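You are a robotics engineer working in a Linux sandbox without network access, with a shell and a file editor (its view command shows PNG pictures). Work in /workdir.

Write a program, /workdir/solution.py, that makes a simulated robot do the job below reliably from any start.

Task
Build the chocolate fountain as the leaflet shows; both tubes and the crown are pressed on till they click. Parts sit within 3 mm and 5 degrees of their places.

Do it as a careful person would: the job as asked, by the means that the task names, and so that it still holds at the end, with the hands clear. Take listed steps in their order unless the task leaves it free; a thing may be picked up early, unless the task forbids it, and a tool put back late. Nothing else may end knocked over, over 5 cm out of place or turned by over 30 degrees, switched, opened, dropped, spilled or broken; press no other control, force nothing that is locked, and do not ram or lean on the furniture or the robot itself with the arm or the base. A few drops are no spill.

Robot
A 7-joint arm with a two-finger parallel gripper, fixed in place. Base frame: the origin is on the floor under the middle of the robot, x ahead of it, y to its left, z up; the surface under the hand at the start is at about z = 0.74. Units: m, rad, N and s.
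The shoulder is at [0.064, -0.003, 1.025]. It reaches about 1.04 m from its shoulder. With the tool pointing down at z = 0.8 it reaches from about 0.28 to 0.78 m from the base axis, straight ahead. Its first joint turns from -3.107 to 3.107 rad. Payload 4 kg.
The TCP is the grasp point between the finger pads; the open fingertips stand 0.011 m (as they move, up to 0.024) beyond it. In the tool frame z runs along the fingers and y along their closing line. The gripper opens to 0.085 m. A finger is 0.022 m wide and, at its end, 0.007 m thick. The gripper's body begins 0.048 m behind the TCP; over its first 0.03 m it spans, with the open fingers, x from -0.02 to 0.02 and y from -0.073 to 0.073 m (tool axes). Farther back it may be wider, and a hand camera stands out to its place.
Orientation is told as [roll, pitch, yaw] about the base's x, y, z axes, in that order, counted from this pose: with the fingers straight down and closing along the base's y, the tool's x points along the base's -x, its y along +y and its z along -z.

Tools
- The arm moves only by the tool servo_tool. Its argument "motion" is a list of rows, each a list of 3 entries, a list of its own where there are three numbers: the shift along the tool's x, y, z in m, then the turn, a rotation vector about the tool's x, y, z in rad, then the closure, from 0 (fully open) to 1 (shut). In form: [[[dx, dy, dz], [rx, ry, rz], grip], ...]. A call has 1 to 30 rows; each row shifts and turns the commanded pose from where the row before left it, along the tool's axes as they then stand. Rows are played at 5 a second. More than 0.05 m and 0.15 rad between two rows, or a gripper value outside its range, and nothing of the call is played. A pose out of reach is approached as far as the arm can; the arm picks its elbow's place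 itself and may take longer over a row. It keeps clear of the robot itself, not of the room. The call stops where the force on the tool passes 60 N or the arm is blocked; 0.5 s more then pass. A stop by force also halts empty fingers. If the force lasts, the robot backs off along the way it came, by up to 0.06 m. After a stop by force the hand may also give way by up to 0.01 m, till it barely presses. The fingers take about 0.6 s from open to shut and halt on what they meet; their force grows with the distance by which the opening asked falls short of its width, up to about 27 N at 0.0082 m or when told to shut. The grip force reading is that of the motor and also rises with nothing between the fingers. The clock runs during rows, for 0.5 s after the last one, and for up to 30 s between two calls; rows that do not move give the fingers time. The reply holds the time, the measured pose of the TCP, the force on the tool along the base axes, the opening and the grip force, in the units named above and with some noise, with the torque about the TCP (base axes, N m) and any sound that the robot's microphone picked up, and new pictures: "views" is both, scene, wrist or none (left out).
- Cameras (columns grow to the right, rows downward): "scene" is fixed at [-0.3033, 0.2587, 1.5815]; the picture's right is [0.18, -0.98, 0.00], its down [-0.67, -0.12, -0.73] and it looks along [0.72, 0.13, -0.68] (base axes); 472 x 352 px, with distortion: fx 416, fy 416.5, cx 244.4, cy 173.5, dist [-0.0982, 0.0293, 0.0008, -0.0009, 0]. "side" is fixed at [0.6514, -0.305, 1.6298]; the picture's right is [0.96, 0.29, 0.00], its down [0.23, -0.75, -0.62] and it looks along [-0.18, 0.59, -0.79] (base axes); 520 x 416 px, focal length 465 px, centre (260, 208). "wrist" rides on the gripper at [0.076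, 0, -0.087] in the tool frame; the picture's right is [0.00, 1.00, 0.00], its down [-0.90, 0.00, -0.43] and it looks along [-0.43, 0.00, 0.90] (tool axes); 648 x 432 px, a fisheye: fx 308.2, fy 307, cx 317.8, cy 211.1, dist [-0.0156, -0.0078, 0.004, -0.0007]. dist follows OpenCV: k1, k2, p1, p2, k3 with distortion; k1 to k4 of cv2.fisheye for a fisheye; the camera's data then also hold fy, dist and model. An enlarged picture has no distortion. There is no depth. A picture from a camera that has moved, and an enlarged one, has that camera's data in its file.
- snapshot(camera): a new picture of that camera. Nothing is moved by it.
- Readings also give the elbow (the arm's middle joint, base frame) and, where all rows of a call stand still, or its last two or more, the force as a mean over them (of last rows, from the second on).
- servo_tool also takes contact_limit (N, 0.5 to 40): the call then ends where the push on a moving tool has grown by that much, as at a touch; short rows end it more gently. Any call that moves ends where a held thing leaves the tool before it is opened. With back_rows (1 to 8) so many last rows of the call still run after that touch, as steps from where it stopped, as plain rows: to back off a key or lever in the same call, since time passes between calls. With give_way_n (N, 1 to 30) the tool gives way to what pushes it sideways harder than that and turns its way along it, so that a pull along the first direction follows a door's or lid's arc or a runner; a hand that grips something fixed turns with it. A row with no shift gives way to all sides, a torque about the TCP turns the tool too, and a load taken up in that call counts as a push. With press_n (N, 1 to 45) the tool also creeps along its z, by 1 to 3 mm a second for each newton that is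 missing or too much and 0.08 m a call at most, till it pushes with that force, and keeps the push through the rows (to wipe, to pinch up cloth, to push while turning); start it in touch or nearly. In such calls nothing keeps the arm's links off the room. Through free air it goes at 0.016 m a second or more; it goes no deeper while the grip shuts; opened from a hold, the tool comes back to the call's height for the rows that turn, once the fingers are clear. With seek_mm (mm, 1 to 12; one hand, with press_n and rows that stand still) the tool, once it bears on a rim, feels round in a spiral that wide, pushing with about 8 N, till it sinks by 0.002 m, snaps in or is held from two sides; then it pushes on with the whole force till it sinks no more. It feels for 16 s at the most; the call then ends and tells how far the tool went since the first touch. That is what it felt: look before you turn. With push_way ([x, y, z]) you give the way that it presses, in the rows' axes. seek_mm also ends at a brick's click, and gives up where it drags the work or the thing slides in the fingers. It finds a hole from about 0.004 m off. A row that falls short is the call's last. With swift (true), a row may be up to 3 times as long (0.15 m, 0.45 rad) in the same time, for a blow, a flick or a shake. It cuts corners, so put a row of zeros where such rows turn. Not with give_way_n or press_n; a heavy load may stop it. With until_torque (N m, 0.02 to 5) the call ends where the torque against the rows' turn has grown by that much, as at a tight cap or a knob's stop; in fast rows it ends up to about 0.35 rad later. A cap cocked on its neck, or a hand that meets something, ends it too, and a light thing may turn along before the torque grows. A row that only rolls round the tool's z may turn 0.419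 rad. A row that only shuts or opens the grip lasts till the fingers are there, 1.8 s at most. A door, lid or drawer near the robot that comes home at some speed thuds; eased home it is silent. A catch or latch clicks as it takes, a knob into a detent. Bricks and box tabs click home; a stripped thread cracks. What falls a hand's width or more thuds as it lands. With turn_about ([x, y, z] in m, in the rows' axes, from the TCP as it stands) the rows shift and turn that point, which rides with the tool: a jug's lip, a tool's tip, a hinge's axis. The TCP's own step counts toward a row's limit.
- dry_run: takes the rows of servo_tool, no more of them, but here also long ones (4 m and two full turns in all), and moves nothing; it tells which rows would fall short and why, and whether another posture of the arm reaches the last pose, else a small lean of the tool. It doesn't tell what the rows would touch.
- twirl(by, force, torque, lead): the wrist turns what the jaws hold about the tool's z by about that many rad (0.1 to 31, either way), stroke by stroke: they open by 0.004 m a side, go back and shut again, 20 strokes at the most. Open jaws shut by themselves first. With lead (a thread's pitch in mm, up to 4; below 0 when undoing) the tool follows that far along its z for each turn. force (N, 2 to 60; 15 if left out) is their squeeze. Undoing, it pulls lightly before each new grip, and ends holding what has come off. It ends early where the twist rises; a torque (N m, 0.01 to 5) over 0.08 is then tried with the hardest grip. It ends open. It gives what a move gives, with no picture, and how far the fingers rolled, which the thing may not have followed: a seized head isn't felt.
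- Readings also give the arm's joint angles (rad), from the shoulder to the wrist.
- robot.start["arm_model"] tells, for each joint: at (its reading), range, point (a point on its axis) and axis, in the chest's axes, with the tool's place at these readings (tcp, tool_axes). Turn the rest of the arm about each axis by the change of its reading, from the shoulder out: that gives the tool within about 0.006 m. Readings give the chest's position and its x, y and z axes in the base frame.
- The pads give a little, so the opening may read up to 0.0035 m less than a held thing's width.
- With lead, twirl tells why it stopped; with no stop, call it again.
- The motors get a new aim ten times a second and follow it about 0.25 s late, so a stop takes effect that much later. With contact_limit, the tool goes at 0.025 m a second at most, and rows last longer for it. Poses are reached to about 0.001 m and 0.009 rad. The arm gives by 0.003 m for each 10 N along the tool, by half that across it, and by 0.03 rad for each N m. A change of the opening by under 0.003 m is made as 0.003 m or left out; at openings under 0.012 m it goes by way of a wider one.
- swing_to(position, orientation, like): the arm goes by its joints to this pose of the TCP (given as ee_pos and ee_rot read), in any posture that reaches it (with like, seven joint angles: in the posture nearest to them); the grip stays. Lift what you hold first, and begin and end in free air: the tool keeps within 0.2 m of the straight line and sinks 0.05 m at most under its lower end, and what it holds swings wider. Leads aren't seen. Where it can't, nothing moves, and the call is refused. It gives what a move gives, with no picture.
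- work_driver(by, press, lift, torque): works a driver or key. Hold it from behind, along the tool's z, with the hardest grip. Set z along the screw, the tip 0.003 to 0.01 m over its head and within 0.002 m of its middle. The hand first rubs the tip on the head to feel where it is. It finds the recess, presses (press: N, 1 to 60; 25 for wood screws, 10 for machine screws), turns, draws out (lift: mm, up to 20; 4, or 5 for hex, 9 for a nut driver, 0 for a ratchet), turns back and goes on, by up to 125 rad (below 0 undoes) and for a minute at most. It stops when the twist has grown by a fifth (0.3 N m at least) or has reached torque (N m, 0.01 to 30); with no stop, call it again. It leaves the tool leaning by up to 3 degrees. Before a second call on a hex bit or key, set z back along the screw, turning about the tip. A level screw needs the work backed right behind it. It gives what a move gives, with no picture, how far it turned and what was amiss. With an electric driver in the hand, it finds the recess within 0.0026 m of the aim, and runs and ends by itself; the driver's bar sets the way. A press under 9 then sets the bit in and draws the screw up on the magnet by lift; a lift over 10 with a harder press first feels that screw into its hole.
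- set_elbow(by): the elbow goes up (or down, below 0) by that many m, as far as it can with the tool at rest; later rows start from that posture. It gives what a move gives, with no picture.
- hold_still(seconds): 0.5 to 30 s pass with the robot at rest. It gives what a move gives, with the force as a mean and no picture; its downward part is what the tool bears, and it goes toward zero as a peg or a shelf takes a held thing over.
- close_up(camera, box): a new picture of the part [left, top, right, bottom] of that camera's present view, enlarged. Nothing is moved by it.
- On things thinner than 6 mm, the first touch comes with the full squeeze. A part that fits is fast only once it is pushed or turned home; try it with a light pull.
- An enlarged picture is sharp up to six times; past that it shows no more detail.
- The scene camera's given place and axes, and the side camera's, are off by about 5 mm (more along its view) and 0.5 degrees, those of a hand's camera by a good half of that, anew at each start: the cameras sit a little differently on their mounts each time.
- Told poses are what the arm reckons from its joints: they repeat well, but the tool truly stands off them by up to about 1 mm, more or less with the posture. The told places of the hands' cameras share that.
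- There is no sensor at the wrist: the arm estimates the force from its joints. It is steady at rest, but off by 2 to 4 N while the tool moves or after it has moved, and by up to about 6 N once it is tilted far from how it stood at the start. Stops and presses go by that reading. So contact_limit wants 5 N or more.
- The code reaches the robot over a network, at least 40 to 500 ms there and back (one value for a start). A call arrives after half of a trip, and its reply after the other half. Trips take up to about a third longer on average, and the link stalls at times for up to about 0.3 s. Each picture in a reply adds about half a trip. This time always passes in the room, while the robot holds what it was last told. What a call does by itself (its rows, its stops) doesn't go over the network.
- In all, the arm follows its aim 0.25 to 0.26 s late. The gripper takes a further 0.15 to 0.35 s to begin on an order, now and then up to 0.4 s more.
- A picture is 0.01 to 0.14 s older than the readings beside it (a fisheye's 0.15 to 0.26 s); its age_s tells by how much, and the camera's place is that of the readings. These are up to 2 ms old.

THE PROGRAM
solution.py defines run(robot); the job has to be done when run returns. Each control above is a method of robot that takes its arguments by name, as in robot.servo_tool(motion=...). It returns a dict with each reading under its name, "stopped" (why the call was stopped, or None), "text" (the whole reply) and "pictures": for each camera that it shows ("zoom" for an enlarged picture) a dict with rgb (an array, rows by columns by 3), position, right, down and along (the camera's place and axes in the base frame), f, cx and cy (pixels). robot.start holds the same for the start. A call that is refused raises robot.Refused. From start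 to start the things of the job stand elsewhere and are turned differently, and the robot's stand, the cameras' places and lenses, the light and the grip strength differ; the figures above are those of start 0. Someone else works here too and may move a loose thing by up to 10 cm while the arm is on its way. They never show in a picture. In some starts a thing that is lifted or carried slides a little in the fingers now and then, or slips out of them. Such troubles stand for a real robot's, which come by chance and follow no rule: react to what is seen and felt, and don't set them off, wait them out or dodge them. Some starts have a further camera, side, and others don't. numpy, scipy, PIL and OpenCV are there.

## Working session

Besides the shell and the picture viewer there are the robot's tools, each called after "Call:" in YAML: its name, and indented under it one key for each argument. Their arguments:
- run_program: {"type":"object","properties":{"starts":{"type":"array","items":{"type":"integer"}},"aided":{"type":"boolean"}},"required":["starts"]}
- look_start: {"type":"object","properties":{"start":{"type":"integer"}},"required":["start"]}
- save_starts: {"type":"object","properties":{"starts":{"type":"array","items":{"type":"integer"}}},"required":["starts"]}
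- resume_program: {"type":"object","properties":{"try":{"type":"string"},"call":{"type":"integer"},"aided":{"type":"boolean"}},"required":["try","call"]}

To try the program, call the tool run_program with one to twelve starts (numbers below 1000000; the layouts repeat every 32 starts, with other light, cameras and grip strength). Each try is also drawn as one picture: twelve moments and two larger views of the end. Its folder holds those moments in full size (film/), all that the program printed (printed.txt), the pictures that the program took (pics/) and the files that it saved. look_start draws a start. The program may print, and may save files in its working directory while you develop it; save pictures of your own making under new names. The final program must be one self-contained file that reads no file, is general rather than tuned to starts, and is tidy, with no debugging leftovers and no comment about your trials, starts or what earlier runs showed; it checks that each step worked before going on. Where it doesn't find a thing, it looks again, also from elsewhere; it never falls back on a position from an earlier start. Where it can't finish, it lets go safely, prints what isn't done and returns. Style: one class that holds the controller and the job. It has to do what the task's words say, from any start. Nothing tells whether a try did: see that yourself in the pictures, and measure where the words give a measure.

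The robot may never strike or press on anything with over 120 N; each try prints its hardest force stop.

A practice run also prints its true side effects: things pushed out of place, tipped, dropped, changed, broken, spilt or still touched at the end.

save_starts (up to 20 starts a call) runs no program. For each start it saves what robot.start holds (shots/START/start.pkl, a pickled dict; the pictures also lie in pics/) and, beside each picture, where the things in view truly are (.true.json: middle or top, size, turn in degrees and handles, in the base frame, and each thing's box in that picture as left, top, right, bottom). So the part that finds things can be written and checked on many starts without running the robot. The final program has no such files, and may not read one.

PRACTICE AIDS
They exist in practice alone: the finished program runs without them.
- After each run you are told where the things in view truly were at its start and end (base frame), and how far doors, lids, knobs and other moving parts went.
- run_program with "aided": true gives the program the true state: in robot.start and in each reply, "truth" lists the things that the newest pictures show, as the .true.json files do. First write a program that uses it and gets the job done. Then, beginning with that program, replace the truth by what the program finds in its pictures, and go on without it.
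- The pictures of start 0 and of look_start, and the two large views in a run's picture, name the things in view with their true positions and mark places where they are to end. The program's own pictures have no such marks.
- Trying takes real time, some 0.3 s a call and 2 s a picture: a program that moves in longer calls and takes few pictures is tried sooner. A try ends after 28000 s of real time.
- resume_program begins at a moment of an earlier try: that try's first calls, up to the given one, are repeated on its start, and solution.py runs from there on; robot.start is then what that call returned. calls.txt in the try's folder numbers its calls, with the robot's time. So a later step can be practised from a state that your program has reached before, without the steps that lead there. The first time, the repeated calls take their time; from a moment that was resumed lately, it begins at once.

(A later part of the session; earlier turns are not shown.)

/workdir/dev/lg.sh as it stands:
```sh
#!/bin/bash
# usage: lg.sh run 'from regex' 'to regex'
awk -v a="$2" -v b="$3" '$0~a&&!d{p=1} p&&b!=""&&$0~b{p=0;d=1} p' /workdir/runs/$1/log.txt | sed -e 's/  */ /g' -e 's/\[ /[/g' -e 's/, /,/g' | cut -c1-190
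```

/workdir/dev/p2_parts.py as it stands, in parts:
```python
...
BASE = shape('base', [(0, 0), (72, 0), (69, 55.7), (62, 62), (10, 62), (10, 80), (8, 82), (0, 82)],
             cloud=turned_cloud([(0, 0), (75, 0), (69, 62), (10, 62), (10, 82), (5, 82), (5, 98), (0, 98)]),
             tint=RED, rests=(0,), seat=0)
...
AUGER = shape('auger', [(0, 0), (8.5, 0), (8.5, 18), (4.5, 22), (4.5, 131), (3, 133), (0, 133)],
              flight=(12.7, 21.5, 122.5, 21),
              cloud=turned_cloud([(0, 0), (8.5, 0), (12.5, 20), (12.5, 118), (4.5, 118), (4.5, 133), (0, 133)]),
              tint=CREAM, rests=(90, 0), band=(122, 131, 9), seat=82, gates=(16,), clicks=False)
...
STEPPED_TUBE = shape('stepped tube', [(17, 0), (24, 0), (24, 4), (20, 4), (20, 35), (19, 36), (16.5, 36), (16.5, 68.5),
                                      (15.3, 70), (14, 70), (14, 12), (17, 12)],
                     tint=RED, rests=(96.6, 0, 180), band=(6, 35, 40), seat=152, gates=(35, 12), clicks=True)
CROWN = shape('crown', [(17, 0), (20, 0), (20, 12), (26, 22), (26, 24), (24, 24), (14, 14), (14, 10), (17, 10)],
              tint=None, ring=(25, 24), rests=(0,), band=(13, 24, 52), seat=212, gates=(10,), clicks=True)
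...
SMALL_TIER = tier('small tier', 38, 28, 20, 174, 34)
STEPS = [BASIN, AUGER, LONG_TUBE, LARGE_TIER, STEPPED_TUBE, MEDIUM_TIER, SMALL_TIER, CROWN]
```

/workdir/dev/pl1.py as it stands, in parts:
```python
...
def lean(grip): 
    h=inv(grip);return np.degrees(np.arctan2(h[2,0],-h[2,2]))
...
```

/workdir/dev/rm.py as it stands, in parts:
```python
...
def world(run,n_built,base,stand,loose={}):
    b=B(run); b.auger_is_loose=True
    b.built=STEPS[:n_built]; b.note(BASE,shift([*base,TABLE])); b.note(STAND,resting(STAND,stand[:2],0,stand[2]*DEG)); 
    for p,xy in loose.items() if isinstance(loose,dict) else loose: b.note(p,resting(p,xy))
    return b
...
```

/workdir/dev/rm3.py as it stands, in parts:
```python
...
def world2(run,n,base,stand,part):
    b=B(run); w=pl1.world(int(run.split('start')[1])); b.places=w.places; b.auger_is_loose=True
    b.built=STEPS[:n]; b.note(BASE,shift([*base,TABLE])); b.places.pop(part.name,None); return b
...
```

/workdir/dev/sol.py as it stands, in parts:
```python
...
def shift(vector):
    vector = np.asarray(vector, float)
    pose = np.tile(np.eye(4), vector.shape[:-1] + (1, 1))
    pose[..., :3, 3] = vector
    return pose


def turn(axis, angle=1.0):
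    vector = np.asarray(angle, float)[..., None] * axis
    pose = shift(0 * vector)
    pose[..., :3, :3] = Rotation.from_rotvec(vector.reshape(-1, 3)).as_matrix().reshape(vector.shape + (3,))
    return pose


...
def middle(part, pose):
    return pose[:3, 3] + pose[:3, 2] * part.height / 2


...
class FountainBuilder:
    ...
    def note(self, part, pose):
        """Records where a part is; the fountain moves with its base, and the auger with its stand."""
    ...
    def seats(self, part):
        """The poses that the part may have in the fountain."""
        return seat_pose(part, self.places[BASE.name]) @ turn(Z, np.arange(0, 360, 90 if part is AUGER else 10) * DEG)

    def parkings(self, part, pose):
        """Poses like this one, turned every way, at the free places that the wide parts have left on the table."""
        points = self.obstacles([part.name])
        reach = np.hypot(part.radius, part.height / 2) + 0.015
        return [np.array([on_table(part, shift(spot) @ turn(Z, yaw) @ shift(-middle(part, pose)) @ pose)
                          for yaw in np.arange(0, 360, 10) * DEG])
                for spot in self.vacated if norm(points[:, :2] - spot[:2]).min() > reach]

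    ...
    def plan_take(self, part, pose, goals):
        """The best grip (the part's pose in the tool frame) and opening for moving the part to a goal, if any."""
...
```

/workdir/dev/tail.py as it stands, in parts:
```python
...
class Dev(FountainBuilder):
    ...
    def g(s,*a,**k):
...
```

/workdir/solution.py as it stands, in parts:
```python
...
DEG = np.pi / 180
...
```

```bash
cd /workdir/dev && dev=1; ./lg.sh 027_start16 "LANDED .*stepped" '' | grep "fit\[" | grep stepped | head -3 | cut -c1-170; ./lg.sh 027_start19 '>take small' '>pass_gate small' | grep "LANDED" ; cat > pl4.py <<'EOF'
from rm3 import *
def PP(part,c,tilt,az): return shift(np.array(c))@turn(Z,az*DEG)@turn(Y,tilt*DEG)@shift(-part.height/2*Z)
C=[('026_start10',AUGER,[.197,.758,.7765],89,135,1,[.383,.504]),('026_start12',AUGER,[.274,.629,.759],81,155,1,[.433,.398]),
('027_start30',AUGER,[.145,.546,.7527],90,83,1,[.432,.314]),('027_start6',CROWN,[.142,.591,.763],151,62,7,[.417,.404]),
('027_start19',SMALL_TIER,[.554,.454,.956],40,136,6,[.557,.452]),('027_start16',STEPPED_TUBE,[.425,.493,.76],96.6,122,4,[.355,.584]),('027_start16',STEPPED_TUBE,[.425,.493,.76],96.6,-58,4,[.355,.584])]
def setup(c):
    run,part,m,tilt,az,n,base=c
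    w=pl1.world(int(run.split('start')[1])); b=world2(run,n,base,None,part); b.pin_yaw=w.pin_yaw; b.note(BASE,b.places['base'])
    b.vacated=[middle(p,w.places[p.name]) for p in STEPS[:n] if p.radius>0.045]
    b.places[part.name]=PP(part,m,tilt,az); return b,part,b.places[part.name]
if __name__=='__main__':
  for c in C:
    b,part,pose=setup(c); t0=time.time(); g=b.plan_take(part,pose,b.seats(part))
    t1=time.time(); stay=b.plan_take(part,pose,np.array([shift(0.0*Z)@pose]))
    print(c[0],part.name,'seat',g and round(pl1.lean(g[0])),'%.0fs'%(t1-t0),'| any grip',stay and round(pl1.lean(stay[0])),'| parkings',len(b.parkings(part,pose)))
EOF
python pl4.py
```

```text
 fit[search] zoom stepped tube score 0.58 n 280 at [424.7 491.2 760.7] moved [-2. -5.2 0.5] tilt 96.6 az -120 yaw 60.0 ERR [-0.3 -1.8 0.7] tilt 97 yaw 122.0 (#346)
 fit[locate] wide stepped tube score 0.31 n 222 at [424.6 492.3 760.2] moved [-0. 1.1 -0.1] tilt 96.6 az -120 yaw 60.4 ERR [-0.4 -0.7 0.2] tilt 97 yaw 122.0 (#350)
 fit[locate] zoom stepped tube score 0.52 n 219 at [425.2 491. 760.7] moved [0.5 -0.3 0.5] tilt 96.6 az -120 yaw 60.0 ERR [0.2 -2. 0.7] tilt 97 yaw 122.0 (#350)
 LANDED ('small tier',[0.557,0.242,0.754],0,0)
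026_start10 auger seat -90 0s | any grip 115 | parkings 1
026_start12 auger seat 45 0s | any grip 65 | parkings 1
027_start30 auger seat 90 0s | any grip 90 | parkings 1
027_start6 crown seat None 0s | any grip 145 | parkings 3
027_start19 small tier seat 30 0s | any grip 30 | parkings 3
027_start16 stepped tube seat -90 0s | any grip -100 | parkings 2
027_start16 stepped tube seat 55 0s | any grip 55 | parkings 2
```

```bash
cd /workdir && wc -l dev/p*_*.py && cat dev/p1_geom.py && cat dev/p2_parts.py
```

```text
   214 dev/p1_geom.py
   196 dev/p1_v3.py
    46 dev/p2_parts.py
    46 dev/p2_v3.py
   205 dev/p3_v3.py
   247 dev/p3_vision.py
   909 dev/p4_job.py
   653 dev/p4_old.py
   822 dev/p4_v2.py
   898 dev/p4_v3.py
  4236 total
"""Builds the chocolate fountain, finding every part with the hand camera."""
from types import SimpleNamespace

import cv2
import numpy as np
from numpy.lib.stride_tricks import sliding_window_view
from scipy.ndimage import maximum_filter, maximum_filter1d, uniform_filter1d
from scipy.spatial.transform import Rotation

MM = 0.001
DEG = np.pi / 180
TABLE = 0.74
X, Y, Z = np.eye(3)


# ---------------------------------------------------------------- poses (4 x 4, may be stacked)

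def shift(vector):
    vector = np.asarray(vector, float)
    pose = np.tile(np.eye(4), vector.shape[:-1] + (1, 1))
    pose[..., :3, 3] = vector
    return pose


def turn(axis, angle=1.0):
    vector = np.asarray(angle, float)[..., None] * axis
    pose = shift(0 * vector)
    pose[..., :3, :3] = Rotation.from_rotvec(vector.reshape(-1, 3)).as_matrix().reshape(vector.shape + (3,))
    return pose


def carry(pose, points):
    return points @ np.swapaxes(pose[..., :3, :3], -1, -2) + pose[..., None, :3, 3]


def rotvec(pose):
    return Rotation.from_matrix(pose[:3, :3]).as_rotvec()


def twisted(pose, twist, pivot):
    """The pose turned by twist[3:] about the pivot and shifted by twist[:3]."""
    return shift(pivot + twist[:3]) @ turn(twist[3:]) @ shift(-pivot) @ pose


def norm(vectors):
    return np.linalg.norm(vectors, axis=-1)


inv = np.linalg.inv


# ---------------------------------------------------------------- shapes

def circle(radius, height, count):
    angle = np.arange(count) * 2 * np.pi / count
    return np.column_stack([radius * np.cos(angle), radius * np.sin(angle), np.full(count, height)])


def strand(points):
    """Edge samples (middles and directions) of a line through the points."""
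    points = np.asarray(points, float)
    step = np.diff(points, axis=0)
    return np.hstack([points[:-1] + step / 2, step / norm(step)[:, None]])


def square(side, height, count):
    corners = circle(side / np.sqrt(2), height, 8)[[1, 3, 5, 7, 1]]
    return np.vstack([strand(np.linspace(a, b, count + 1)) for a, b in zip(corners, corners[1:])])


def helix(radius, start, end, pitch, shaft=4.5, taper=9):
    height = np.linspace(start, end, round(30 * (end - start) / pitch))
    angle = 2 * np.pi * (height - start) / pitch
    radius = np.interp(height, [start, start + taper, end - taper, end], [shaft, radius, radius, shaft])
    return strand(np.column_stack([radius * np.cos(angle), radius * np.sin(angle), height]))


def turned_cloud(profile):
    """Points all over the surface of a turned profile."""
    profile = np.array(profile, float)
    return np.vstack([circle(radius, height, 3 + int(radius / 1.4))
                      for a, b in zip(profile, np.roll(profile, -1, axis=0))
                      for radius, height in np.linspace(a, b, 1 + int(norm(b - a) / 9), endpoint=False)])


def sheet(corner, side, other_side, spacing):
    """Points all over a parallelogram."""
    along, across = (np.linspace(0 * X, way, 2 + int(norm(way) / spacing)) for way in np.array([side, other_side]))
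    return (corner + along[:, None] + across).reshape(-1, 3)


def shape(name, profile=(), wires=(), cloud=None, flight=None, **facts):
    """A thing, from its turned (radius, height) profile, counter-clockwise, and its other edges, all in mm."""
    wires = [helix(*flight)] if flight else wires
    cloud = (turned_cloud(profile) if cloud is None else cloud) * MM
    profile = np.reshape(profile, (-1, 2)) * MM
    step = np.roll(profile, -1, axis=0) - profile
    normal = np.column_stack([step[:, 1], -step[:, 0]]) / norm(step)[:, None]
    edges = [wire * [MM, MM, MM, 1, 1, 1] for wire in wires]
    lifts = [np.zeros((len(wire), 3)) for wire in wires]
    for (radius, height), after, before in zip(profile, normal, np.roll(normal, 1, axis=0)):
        if radius > 0 and after @ before < np.cos(20 * DEG):
            count = int(300 * np.sqrt(radius))
            edges.append(np.hstack([circle(radius, height, count), np.cross(Z, circle(1, 0, count))]))
            lifts.append(circle(*(after + before), count))
    return SimpleNamespace(name=name, profile=profile, step=step, normal=normal, edges=np.vstack(edges),
                           lifts=np.vstack(lifts), cloud=cloud, radius=norm(cloud[:, :2]).max(),
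                           height=cloud[:, 2].max(), flight=flight, **facts)


def middle(part, pose):
    return pose[:3, 3] + pose[:3, 2] * part.height / 2


def clearance(part, pose):
    """How high the part's lowest point is over the table."""
    return carry(pose, part.cloud)[:, 2].min() - TABLE


def on_table(part, pose):
    return shift(-clearance(part, pose) * Z) @ pose


def resting(part, place, tilt=0.0, yaw=0.0):
    """The pose of a part that lies on the table with its middle over the place."""
    return on_table(part, shift([*place[:2], 0]) @ turn(Z, yaw) @ turn(Y, tilt) @ shift(-part.height / 2 * Z))


def nearest_rest(part, pose):
    """The pose most like this one in which the part stays on the bare table."""
    tilt = min(np.array(part.rests) * DEG, key=lambda rest: abs(rest - np.arccos(np.clip(pose[2, 2], -1, 1))))
    return resting(part, middle(part, pose), tilt, np.arctan2(pose[1, 2], pose[0, 2]))


def is_resting(part, pose):
    return norm((nearest_rest(part, pose) - pose)[:3, 2]) < 2 * DEG and abs(clearance(part, pose)) < 0.006


def shortest_move(part, before, after):
    """The motion that takes a round part from one pose to the other without spinning it."""
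    axis = np.cross(before[:3, 2], after[:3, 2])
    return shift(middle(part, after)) @ turn(axis) @ shift(-middle(part, before))


def outline(part, pose, eye):
    """Points and directions of the edges that the part shows to the eye, its own cover aside."""
    eye = carry(inv(pose), eye[None])[0]
    edges, lifts = [part.edges], [part.lifts]
    for start, step, (out, up) in zip(part.profile, part.step, part.normal):
        graze = (start[0] - up * (eye[2] - start[1]) / max(out, 1e-6)) / max(np.hypot(*eye[:2]), 1e-6)
        count = int(norm(step) / 0.003)
        if out > 0.05 and abs(graze) < 1 and count:
            for angle in np.arctan2(eye[1], eye[0]) + np.arccos(graze) * np.array([-1, 1]):
                plane = np.array([[np.cos(angle), np.sin(angle), 0], Z])
                edges.append(strand(np.linspace(start, start + step, count + 1) @ plane))
                lifts.append(np.tile([out, up] @ plane, (count, 1)))
    edges, lifts = np.vstack(edges), np.vstack(lifts)
    edges = edges[~covered(part, edges[:, :3] + 1e-4 * lifts, eye)]
    return carry(pose, edges[:, :3]), edges[:, 3:] @ pose[:3, :3].T


def covered(part, points, eye):
    """Which points (in the part's frame) the part hides from the eye."""
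    ray = eye - points
    out, up = part.normal.T
    radius = (part.normal * part.profile).sum(axis=1) - up * points[:, 2:]
    growth = -up * ray[:, 2:]
    a = out ** 2 * (ray[:, :2] ** 2).sum(axis=1)[:, None] - growth ** 2
    b = out ** 2 * (points * ray)[:, :2].sum(axis=1)[:, None] - radius * growth
    c = out ** 2 * (points[:, :2] ** 2).sum(axis=1)[:, None] - radius ** 2
    root = np.sqrt(np.maximum(b * b - a * c, 0))
    hidden = np.zeros(len(points), bool)
    for sign in (-1, 1):
        t = (sign * root - b) / np.where(np.abs(a) < 1e-15, 1e-15, a)
        hit = points[:, None] + t[..., None] * ray[:, None]
        offset = np.stack([norm(hit[..., :2]), hit[..., 2]], axis=-1) - part.profile
        along = (offset * part.step).sum(axis=-1) / norm(part.step) ** 2
        on_face = (np.abs((offset * part.normal).sum(axis=-1)) < 1e-6) & (along >= 0) & (along <= 1)
        hidden |= (on_face & (t > 0) & (t < 1)).any(axis=1)
    if part.flight:
        radius, start, end, pitch = np.array(part.flight) * MM
        path = points[:, None] + np.arange(0.001, 0.045, 0.002)[:, None] * (ray / norm(ray)[:, None])[:, None]
        turns = (path[..., 2] - start) / pitch - np.unwrap(np.arctan2(path[..., 1], path[..., 0])) / (2 * np.pi)
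        inside = (norm(path[..., :2]) < radius) & (path[..., 2] > start) & (path[..., 2] < end)
        hidden |= ((np.diff(np.floor(turns)) != 0) & inside[:, 1:]).any(axis=1)
    return hidden


def fingertip(gap):
    """How far the fingertips stand beyond the TCP."""
    return 0.024 - 0.013 * (gap / 0.085) ** 3.3


def hand_boxes(gap):
    """The hand as boxes (low and high corner) in the tool frame: three for each finger, then the body."""
    half, tip = gap / 2 / MM, fingertip(gap) / MM
    finger = np.array([[[-11, half, tip - 22], [11, half + 8, tip]],
                       [[-14, half, tip - 46], [14, half + 22, tip - 22]],
                       [[-20, min(half, 10 + half / 6), -48], [20, half + 40, tip - 46]]])
    body = [[[-20, -73, -100], [20, 73, -46]], [[-42, -42, -350], [42, 42, -78]],
            [[-58, -17, -128], [-36, 17, -87]], [[40, -15, -135], [100, 15, -85]],
            [[20, -46, -175], [83, 46, -135]]]
    return np.vstack([finger, np.sort(finger * [1, -1, 1], axis=1), body]) * MM


def box_corners(boxes):
    return np.stack([boxes[:, pick, [0, 1, 2]] for pick in np.ndindex(2, 2, 2)], axis=1)


def behind(boxes, points, eye):
    """Which points the boxes hide from the eye."""
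    t = (boxes[:, None] - eye) / (points - eye + 1e-12)[None, :, None]
    enter, leave = t.min(axis=2).max(axis=-1), t.max(axis=2).min(axis=-1)
    return ((enter < leave) & (enter < 1) & (leave > 0)).any(axis=0)


# ---------------------------------------------------------------- the parts
# tint: the mix of log colours in which it stands out; ring: radius and height of its clearest circle;
# rests: the tilts at which it stays on the table; band: low end, high end and width of where it is gripped;
# seat: the height of its foot above the table in the finished fountain;
# gates: the heights over the seat at which a close fit begins on its way down.

def tier(name, radius, height, collar, seat, gate):
    dome = [(collar + (radius - collar) * t, (height - 12) * (1 - t * t)) for t in np.linspace(1, 0, 7)]
    profile = [(radius - 2, 0), *dome, (collar, height), (collar - 3.05, height), (collar - 3.05, height - 14)]
    return shape(name, profile, tint=None, ring=(collar - 1.5, height), rests=(0,),
                 band=(height - 10.5, height, 2 * collar), seat=seat, gates=(gate,), clicks=False)


RED, WOOD, CREAM = (1, -1, 0), (0.5, 0.5, -1), (0.6, 0.6, -0.7)
BASE_TOP = 62 * MM
BASE = shape('base', [(0, 0), (72, 0), (69, 55.7), (62, 62), (10, 62), (10, 80), (8, 82), (0, 82)],
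             cloud=turned_cloud([(0, 0), (75, 0), (69, 62), (10, 62), (10, 82), (5, 82), (5, 98), (0, 98)]),
             tint=RED, rests=(0,), seat=0)
PIN = shape('pin', [(0, 80), (10, 80), (8, 82), (0, 82)], wires=[square(7, 95, 8), square(4, 98, 6)])
STAND = shape('auger stand', wires=[square(70, 24, 16)], tint=WOOD, rests=(0,),
              cloud=np.vstack([sheet((-35, -35, height), 70 * X, 70 * Y, 9) for height in (0, 12, 24)]))
LEAFLET = shape('leaflet', wires=[strand(np.linspace((-96.5, -210, 0), (-96.5, 210, 0), 40))]
                + [strand(np.linspace((-96.5, y, 0), (0, y, 265), 25)) for y in (-210, 210)],
                cloud=np.vstack([sheet((x, -210, 0), 420 * Y, (-x, 0, 265), 15) for x in (-96.5, 96.5)]))
PEDESTAL = turned_cloud([(110, -250), (110, -110), (60, -110), (60, 70), (0, 70)])[::4] * MM
BASIN = shape('basin', [(10.5, 0), (62, 0), (86, 26), (86, 28), (82, 28), (60.3, 4), (13.5, 4), (13.5, 18.6),
                        (12.3, 20), (10.5, 20)],
              tint=None, ring=(84, 28), rests=(0,), band=(6.5, 18.6, 27), seat=62, gates=(20,), clicks=False)
AUGER = shape('auger', [(0, 0), (8.5, 0), (8.5, 18), (4.5, 22), (4.5, 131), (3, 133), (0, 133)],
              flight=(12.7, 21.5, 122.5, 21),
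              cloud=turned_cloud([(0, 0), (8.5, 0), (12.5, 20), (12.5, 118), (4.5, 118), (4.5, 133), (0, 133)]),
              tint=CREAM, rests=(90, 0), band=(122, 131, 9), seat=82, gates=(16,), clicks=False)
LONG_TUBE = shape('long tube', [(14, 0), (16.5, 0), (16.5, 52), (20.5, 52), (20.5, 56), (16.5, 56), (16.5, 96.5),
                                (15.3, 98), (14, 98)],
                  tint=RED, rests=(85.6, 0, 180), band=(58, 96, 33), seat=66, gates=(133, 16), clicks=True)
STEPPED_TUBE = shape('stepped tube', [(17, 0), (24, 0), (24, 4), (20, 4), (20, 35), (19, 36), (16.5, 36), (16.5, 68.5),
                                      (15.3, 70), (14, 70), (14, 12), (17, 12)],
                     tint=RED, rests=(96.6, 0, 180), band=(6, 35, 40), seat=152, gates=(35, 12), clicks=True)
CROWN = shape('crown', [(17, 0), (20, 0), (20, 12), (26, 22), (26, 24), (24, 24), (14, 14), (14, 10), (17, 10)],
              tint=None, ring=(25, 24), rests=(0,), band=(13, 24, 52), seat=212, gates=(10,), clicks=True)
LARGE_TIER = tier('large tier', 62, 34, 20, 102, 42)
MEDIUM_TIER = tier('medium tier', 50, 31, 23.6, 139, 32)
SMALL_TIER = tier('small tier', 38, 28, 20, 174, 34)
STEPS = [BASIN, AUGER, LONG_TUBE, LARGE_TIER, STEPPED_TUBE, MEDIUM_TIER, SMALL_TIER, CROWN]
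```

```bash
cd /workdir && cat dev/p3_vision.py
```

```text
# ---------------------------------------------------------------- pictures

def camera_pose(picture):
    pose = shift(picture['position'])
    pose[:3, :3] = Rotation.from_matrix(np.column_stack([picture[k] for k in ('right', 'down', 'along')])).as_matrix()
    return pose


def make_view(picture, mount):
    """A picture with its lens, its corrected pose and its colour gradients."""
    fisheye = picture.get('model') == 'fisheye'
    rgb = cv2.GaussianBlur(np.asarray(picture['rgb'], np.float32), (0, 0), 0.7 if fisheye else 1.2)
    down, right = np.gradient(rgb, axis=(0, 1))
    tensor = np.dstack([(a * b).sum(axis=2) for a, b in ((right, right), (right, down), (down, down))])
    grain = max(np.sqrt(np.median(tensor[..., 0] + tensor[..., 2])), 0.4)
    return SimpleNamespace(pose=camera_pose(picture) @ mount, rgb=rgb, tensor=tensor / np.float32(grain ** 2),
                           focal=np.array([picture['f'], picture.get('fy') or picture['f']]),
                           centre=np.array([picture['cx'], picture['cy']]), size=np.array(rgb.shape[1::-1]),
                           lens=picture['dist'] if fisheye else None)


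def project(view, points):
    ray = (points - view.pose[:3, 3]) @ view.pose[:3, :3]
    if view.lens is None:
        return ray[..., :2] / np.maximum(ray[..., 2:], 1e-3) * view.focal + view.centre
    off = norm(ray[..., :2]) + 1e-12
    angle = np.arctan2(off, ray[..., 2])
    angle = angle * np.polyval([*view.lens[::-1], 1], np.minimum(angle, 1.2) ** 2)
    return ray[..., :2] * (angle / off)[..., None] * view.focal + view.centre


def in_frame(view, pixels):
    inside = ((pixels > 2) & (pixels < view.size - 3)).all(axis=-1)
    return inside if view.lens is None else inside & (norm((pixels - view.centre) / view.focal) < 1.0)


def sample(image, pixels):
    return cv2.remap(image, pixels.astype(np.float32), None, cv2.INTER_LINEAR)


def silhouette(view, points):
    return cv2.convexHull(np.int32(np.rint(project(view, points))))


def open_area(view, clouds):
    """A mask of the picture that is 1 where none of the convex clouds is in the way."""
    pixels = np.dstack(np.meshgrid(*map(np.arange, view.size)))
    area = np.float32(in_frame(view, pixels))
    for cloud in clouds:
        cv2.fillConvexPoly(area, silhouette(view, cloud), 0)
    return cv2.erode(area, np.ones((9, 9)))


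def find_edges(view, points, directions, reach):
    """Looks across each model edge; gives the normals, the strength of the edges met and their offsets."""
    pixels = project(view, points)
    along = project(view, points + 1e-4 * directions) - pixels
    u, v = (along / (norm(along)[:, None] + 1e-12)).T
    normals = np.column_stack([-v, u])
    offsets = np.arange(-reach, reach + 1.0)
    xx, xy, yy = sample(view.tensor, pixels[:, None] + offsets[:, None] * normals[:, None]).transpose(2, 1, 0)
    across = np.maximum(xx * v * v - 2 * xy * u * v + yy * u * u, 0)
    strength = np.maximum(np.sqrt(across) - 2 * np.sqrt(np.maximum(xx + yy - across, 0)) - 0.5, 0).T
    across = np.sqrt(across).T
    left, right = np.roll(across, 1, axis=1), np.roll(across, -1, axis=1)
    peak = (across > left) & (across >= right)
    peak[:, [0, -1]] = False
    offsets = offsets + peak * (right - left) / (2 * np.maximum(2 * across - left - right, 1e-6))
    return normals, peak * strength / (strength + 1.5), offsets


def slopes(view, points, normals, pivot, freedom):
    """How far each edge moves across itself in the picture for each of the allowed twists."""
    moves = freedom[:, None, :3] + np.cross(freedom[:, None, 3:], points - pivot)
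    return ((project(view, points + 1e-3 * moves) - project(view, points)) * normals).sum(axis=-1).T * 1e3


def match(view, shown, pose, pivot, freedom):
    """Moves a model till its edges lie on the picture's.

    shown(pose) gives the model's visible edges. The rows of freedom are the twists about the pivot by which
    the pose may be off. Gives the pose, the share of the edges that were met and the pose's spread.
    """
    random = np.random.default_rng(0)
    state = np.zeros(len(freedom))
    prior = np.eye(len(freedom))
    width, rounds = np.inf, 0
    while rounds < 4:
        points, directions = shown(twisted(pose, state @ freedom, pivot))
        if len(points) < 16:
            return SimpleNamespace(pose=pose, score=0.0, count=0, spread=prior)
        normals, strength, offsets = find_edges(view, points, directions, 4)
        slope = slopes(view, points, normals, pivot, freedom)
        width = min(width / 2.2, np.sqrt((slope ** 2).sum(axis=1).mean()))
        if width > 1:
            reach, blur = int(2.5 * width) + 3, int(width / 5) * 2 + 3
            strength = find_edges(view, points, directions, reach)[1]
            strength = uniform_filter1d(maximum_filter1d(strength, blur), blur)
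            spread = inv(slope.T @ slope / (len(points) * width ** 2) + prior)
            steps = random.multivariate_normal(0 * state, spread, 300 * len(state))
            steps[0] = 0
            column = np.clip(np.rint(steps @ slope.T) + reach, 0, 2 * reach).astype(int)
            merit = strength[np.arange(len(points)), column].mean(axis=1) - 0.002 * norm(state + steps) ** 2
            state = state + steps[merit.argmax()]
            continue
        rounds += 1
        pull = strength * np.exp(-(offsets / (3.0 - 0.4 * rounds)) ** 2)
        pick = np.arange(len(points)), pull.argmax(axis=1)
        weight = pull[pick] * 40 / len(points)
        spread = inv(slope.T @ (slope * weight[:, None]) + prior)
        state = state + spread @ (slope.T @ (weight * offsets[pick]) - state)
    return SimpleNamespace(pose=twisted(pose, state @ freedom, pivot), score=pull[pick].mean(), count=len(points),
                           spread=spread)


def freedom(x=0.0, y=0.0, z=0.0, roll=0.0, pitch=0.0, yaw=0.0, frame=np.eye(4)):
    """Twists along and about a frame's axes, in mm and degrees."""
    sizes = np.array([x * MM, y * MM, z * MM, roll * DEG, pitch * DEG, yaw * DEG])
    return (np.diag(sizes) @ np.kron(np.eye(2), frame[:3, :3].T))[sizes > 0]


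def solve_mount(cameras, spots, height):
    """The camera's true seat, from one point of known height as seen from several told camera poses.

    Gives the correction to the told pose, the point and the largest miss.
    """
    rows, values = [np.diag([0.1, 0.1, 0.1, 0.04, 0.04, 0.04, 0, 0, 0.5])], [np.r_[np.zeros(8), 0.5 * height]]
    for camera, spot in zip(cameras, spots):
        axes, seen = camera[:3, :3], carry(inv(camera), spot[None])[0]
        rows.append(np.hstack([axes, axes @ np.cross(np.eye(3), seen).T, -np.eye(3)]))
        values.append(-spot)
    rows, values = np.vstack(rows), np.concatenate(values)
    result = np.linalg.lstsq(rows, values, rcond=None)[0]
    return shift(result[:3]) @ turn(result[3:6]), result[6:], np.abs(rows @ result - values)[9:].max()


def plan_view(view, centre, cell, reach=0.45):
    """The picture laid out on a level square round the centre: the square's points, their colours and which are seen."""
    steps = np.arange(-int(reach / cell), int(reach / cell) + 1) * cell
    points = centre + steps[:, None] * X + steps[:, None, None] * Y
    pixels = project(view, points)
    return points, sample(view.rgb, pixels), sample(view.open, pixels) > 0.5


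def under(view, height):
    return np.r_[view.pose[:2, 3], height]


KK,PW,DL,BG=60,2,3,0.7
def edge_field(rgb, seen, faint=6):
    """The edges as complex numbers of size up to 1, at twice the angle of their normals."""
    down, right = np.gradient(rgb, axis=(0, 1))
    field = ((right + 1j * down) ** 2).sum(axis=2)
    return field * seen / (np.abs(field) + faint)


def ring_votes(view, part, floor):
    """How well a circle of the part's size fits the picture's edges at each point of the table."""
    cell = 0.0016
    points, rgb, seen = plan_view(view, under(view, TABLE + floor + part.ring[1] * MM), cell)
    field = edge_field(rgb, seen)
    steps = np.arange(-int(part.ring[0] * MM / cell) - 3, int(part.ring[0] * MM / cell) + 4) * cell
    offset = steps + 1j * steps[:, None]
    kernel = np.exp(-((np.abs(offset) - part.ring[0] * MM) / 0.002) ** 2)
    kernel = kernel / kernel.sum() * np.exp(2j * np.angle(offset))
    votes = sum(cv2.filter2D(np.float32(f), -1, np.float32(k))
                for f, k in ((field.real, kernel.real), (field.imag, kernel.imag)))
    return points, votes


def tint_votes(view, part, tilt):
    """How much a patch of the part's outline stands out in its colour, at each point of the table."""
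    cell, size = 0.003, 71
    points, rgb, seen = plan_view(view, under(view, middle(part, resting(part, (0, 0), tilt))[2]), cell)
    tint = np.log(rgb + 8) @ np.float32(part.tint)
    tint = np.clip(tint - np.median(tint[seen]), 0, 0.5) * seen
    votes = []
    for yaw in np.arange(0, 180, 15 if np.sin(tilt) > 0.5 else 180) * DEG:
        corners = np.int32(np.rint(carry(resting(part, (0, 0), tilt, yaw), part.cloud)[:, :2] / cell)) + size // 2
        inside = cv2.fillConvexPoly(np.zeros((size, size), np.float32), cv2.convexHull(corners), 1)
        around = cv2.dilate(inside, np.ones((7, 7))) - inside
        votes.append(cv2.filter2D(tint, -1, inside / inside.sum() - around / around.sum()))
    return points, np.max(votes, axis=0)


def hints(view, part, floor=0.0):
    """Places on the table where the picture hints at the part, the likeliest first."""
    found = []
    for tilt in np.array(part.rests) * DEG:
        points, votes = ring_votes(view, part, floor) if part.tint is None else tint_votes(view, part, tilt)
        peaks = (votes == maximum_filter(votes, 15)) & (votes > (0.55 if part.tint is None else 0.1))
        found += zip(votes[peaks], points[peaks])
    return [point for _, point in sorted(found, key=lambda entry: -entry[0])]


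def attitudes(view, part, spot):
    """The part at the spot in every attitude: each pose, with the points and directions of its outline."""
    eye, size = view.pose[:3, 3], np.hypot(part.radius, part.height / 2)
    sight = eye - spot
    frame = shift(spot) @ turn(Z, np.arctan2(sight[1], sight[0])) @ turn(Y, np.arccos(sight[2] / norm(sight)))
    for lean in np.linspace(0, np.pi, int(np.pi * size / 0.008)):
        pose = frame @ turn(Y, lean) @ shift(-part.height / 2 * Z)
        points, directions = outline(part, pose, eye)
        pick = np.linspace(0, len(points) - 1, 90).astype(int)
        spins = np.linspace(0, 2 * np.pi, 1 + int(2 * np.pi * size * np.sin(lean) / 0.005), endpoint=False)
        for move in frame @ turn(Z, spins) @ inv(frame):
            yield move @ pose, carry(move, points[pick]), directions[pick] @ move[:3, :3].T


def rummage(view, part, spot, reach):
    """For each attitude of the part, the votes and the pose that suit the picture best, level with the spot."""
    cell, bins, eye = 0.001, 12, view.pose[:3, 3]
    points, rgb, seen = plan_view(view, spot, cell, reach + 0.11)
    field, half = edge_field(rgb, seen, KK), int(reach / cell)
    answers = [cv2.dilate(np.float32((field * np.exp(-2j * np.pi * index / bins)).real.clip(0) ** PW), np.ones((DL, DL)))
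               for index in range(bins)]
    answers = np.array([cv2.blur(answer, (3, 3)) - BG * cv2.blur(answer, (15, 15)) for answer in answers])
    windows = sliding_window_view(answers, (2 * half + 1,) * 2, axis=(1, 2))[..., ::2, ::2]
    for pose, edges, directions in attitudes(view, part, spot):
        rays = np.array([edges, edges + 1e-4 * directions]) - eye
        here, ahead = (eye + rays * (spot[2] - eye[2]) / rays[..., 2:] - points[0, 0]) @ [1, 1j, 0] / cell
        index = np.rint(np.angle(1j * (ahead - here)) * bins / np.pi).astype(int) % bins
        row, column = np.clip(np.rint([here.imag, here.real]).astype(int) - half, 0, windows.shape[1] - 1)
        votes = windows[index, row, column].mean(axis=0)
        row, column = np.unravel_index(votes.argmax(), votes.shape)
        yield votes.max(), shift(np.array([2 * column - half, 2 * row - half, 0]) * cell) @ pose


def leaflet_pose(view):
    """The pose at which the leaflet's front is most clearly brighter than what lies around it."""
    foot, ridge = np.array([-0.0965, 0, 0]), 0.265 * Z
    rim = [(foot + y * Y, np.array([0.02, 0, 0.02]), -0.02 * X) for y in np.linspace(-0.18, 0.18, 9)]
    rim += [(foot + (ridge - foot) * t + 0.21 * side, -0.02 * side, 0.02 * side)
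            for t in np.linspace(0.1, 0.7, 5) for side in (Y, -Y)]
    probes = np.array([[point + inward, point + outward] for point, inward, outward in rim]).reshape(-1, 3)
    image = np.log(cv2.GaussianBlur(cv2.dilate(view.rgb, np.ones((3, 3))).sum(axis=2), (0, 0), 3) + 20)
    centre = np.array([np.arctan2(*view.pose[1::-1, 3]), 0.9, 0])
    for span in ([1.2, 0.3, 0.8], [0.1, 0.06, 0.2]):
        trials = centre + np.random.default_rng(0).uniform(-1, 1, (20000, 3)) * span
        poses = turn(Z, trials[:, 0]) @ shift(trials[:, 1:2] * X + TABLE * Z) @ turn(Z, trials[:, 2])
        pixels = project(view, carry(poses, probes))
        light, seen = sample(image, pixels), sample(view.open, pixels)
        votes = (np.clip(light[:, ::2] - light[:, 1::2], -0.4, 0.4) * seen[:, ::2] * seen[:, 1::2]).sum(axis=1)
        centre = trials[votes.argmax()]
    return poses[votes.argmax()]
```

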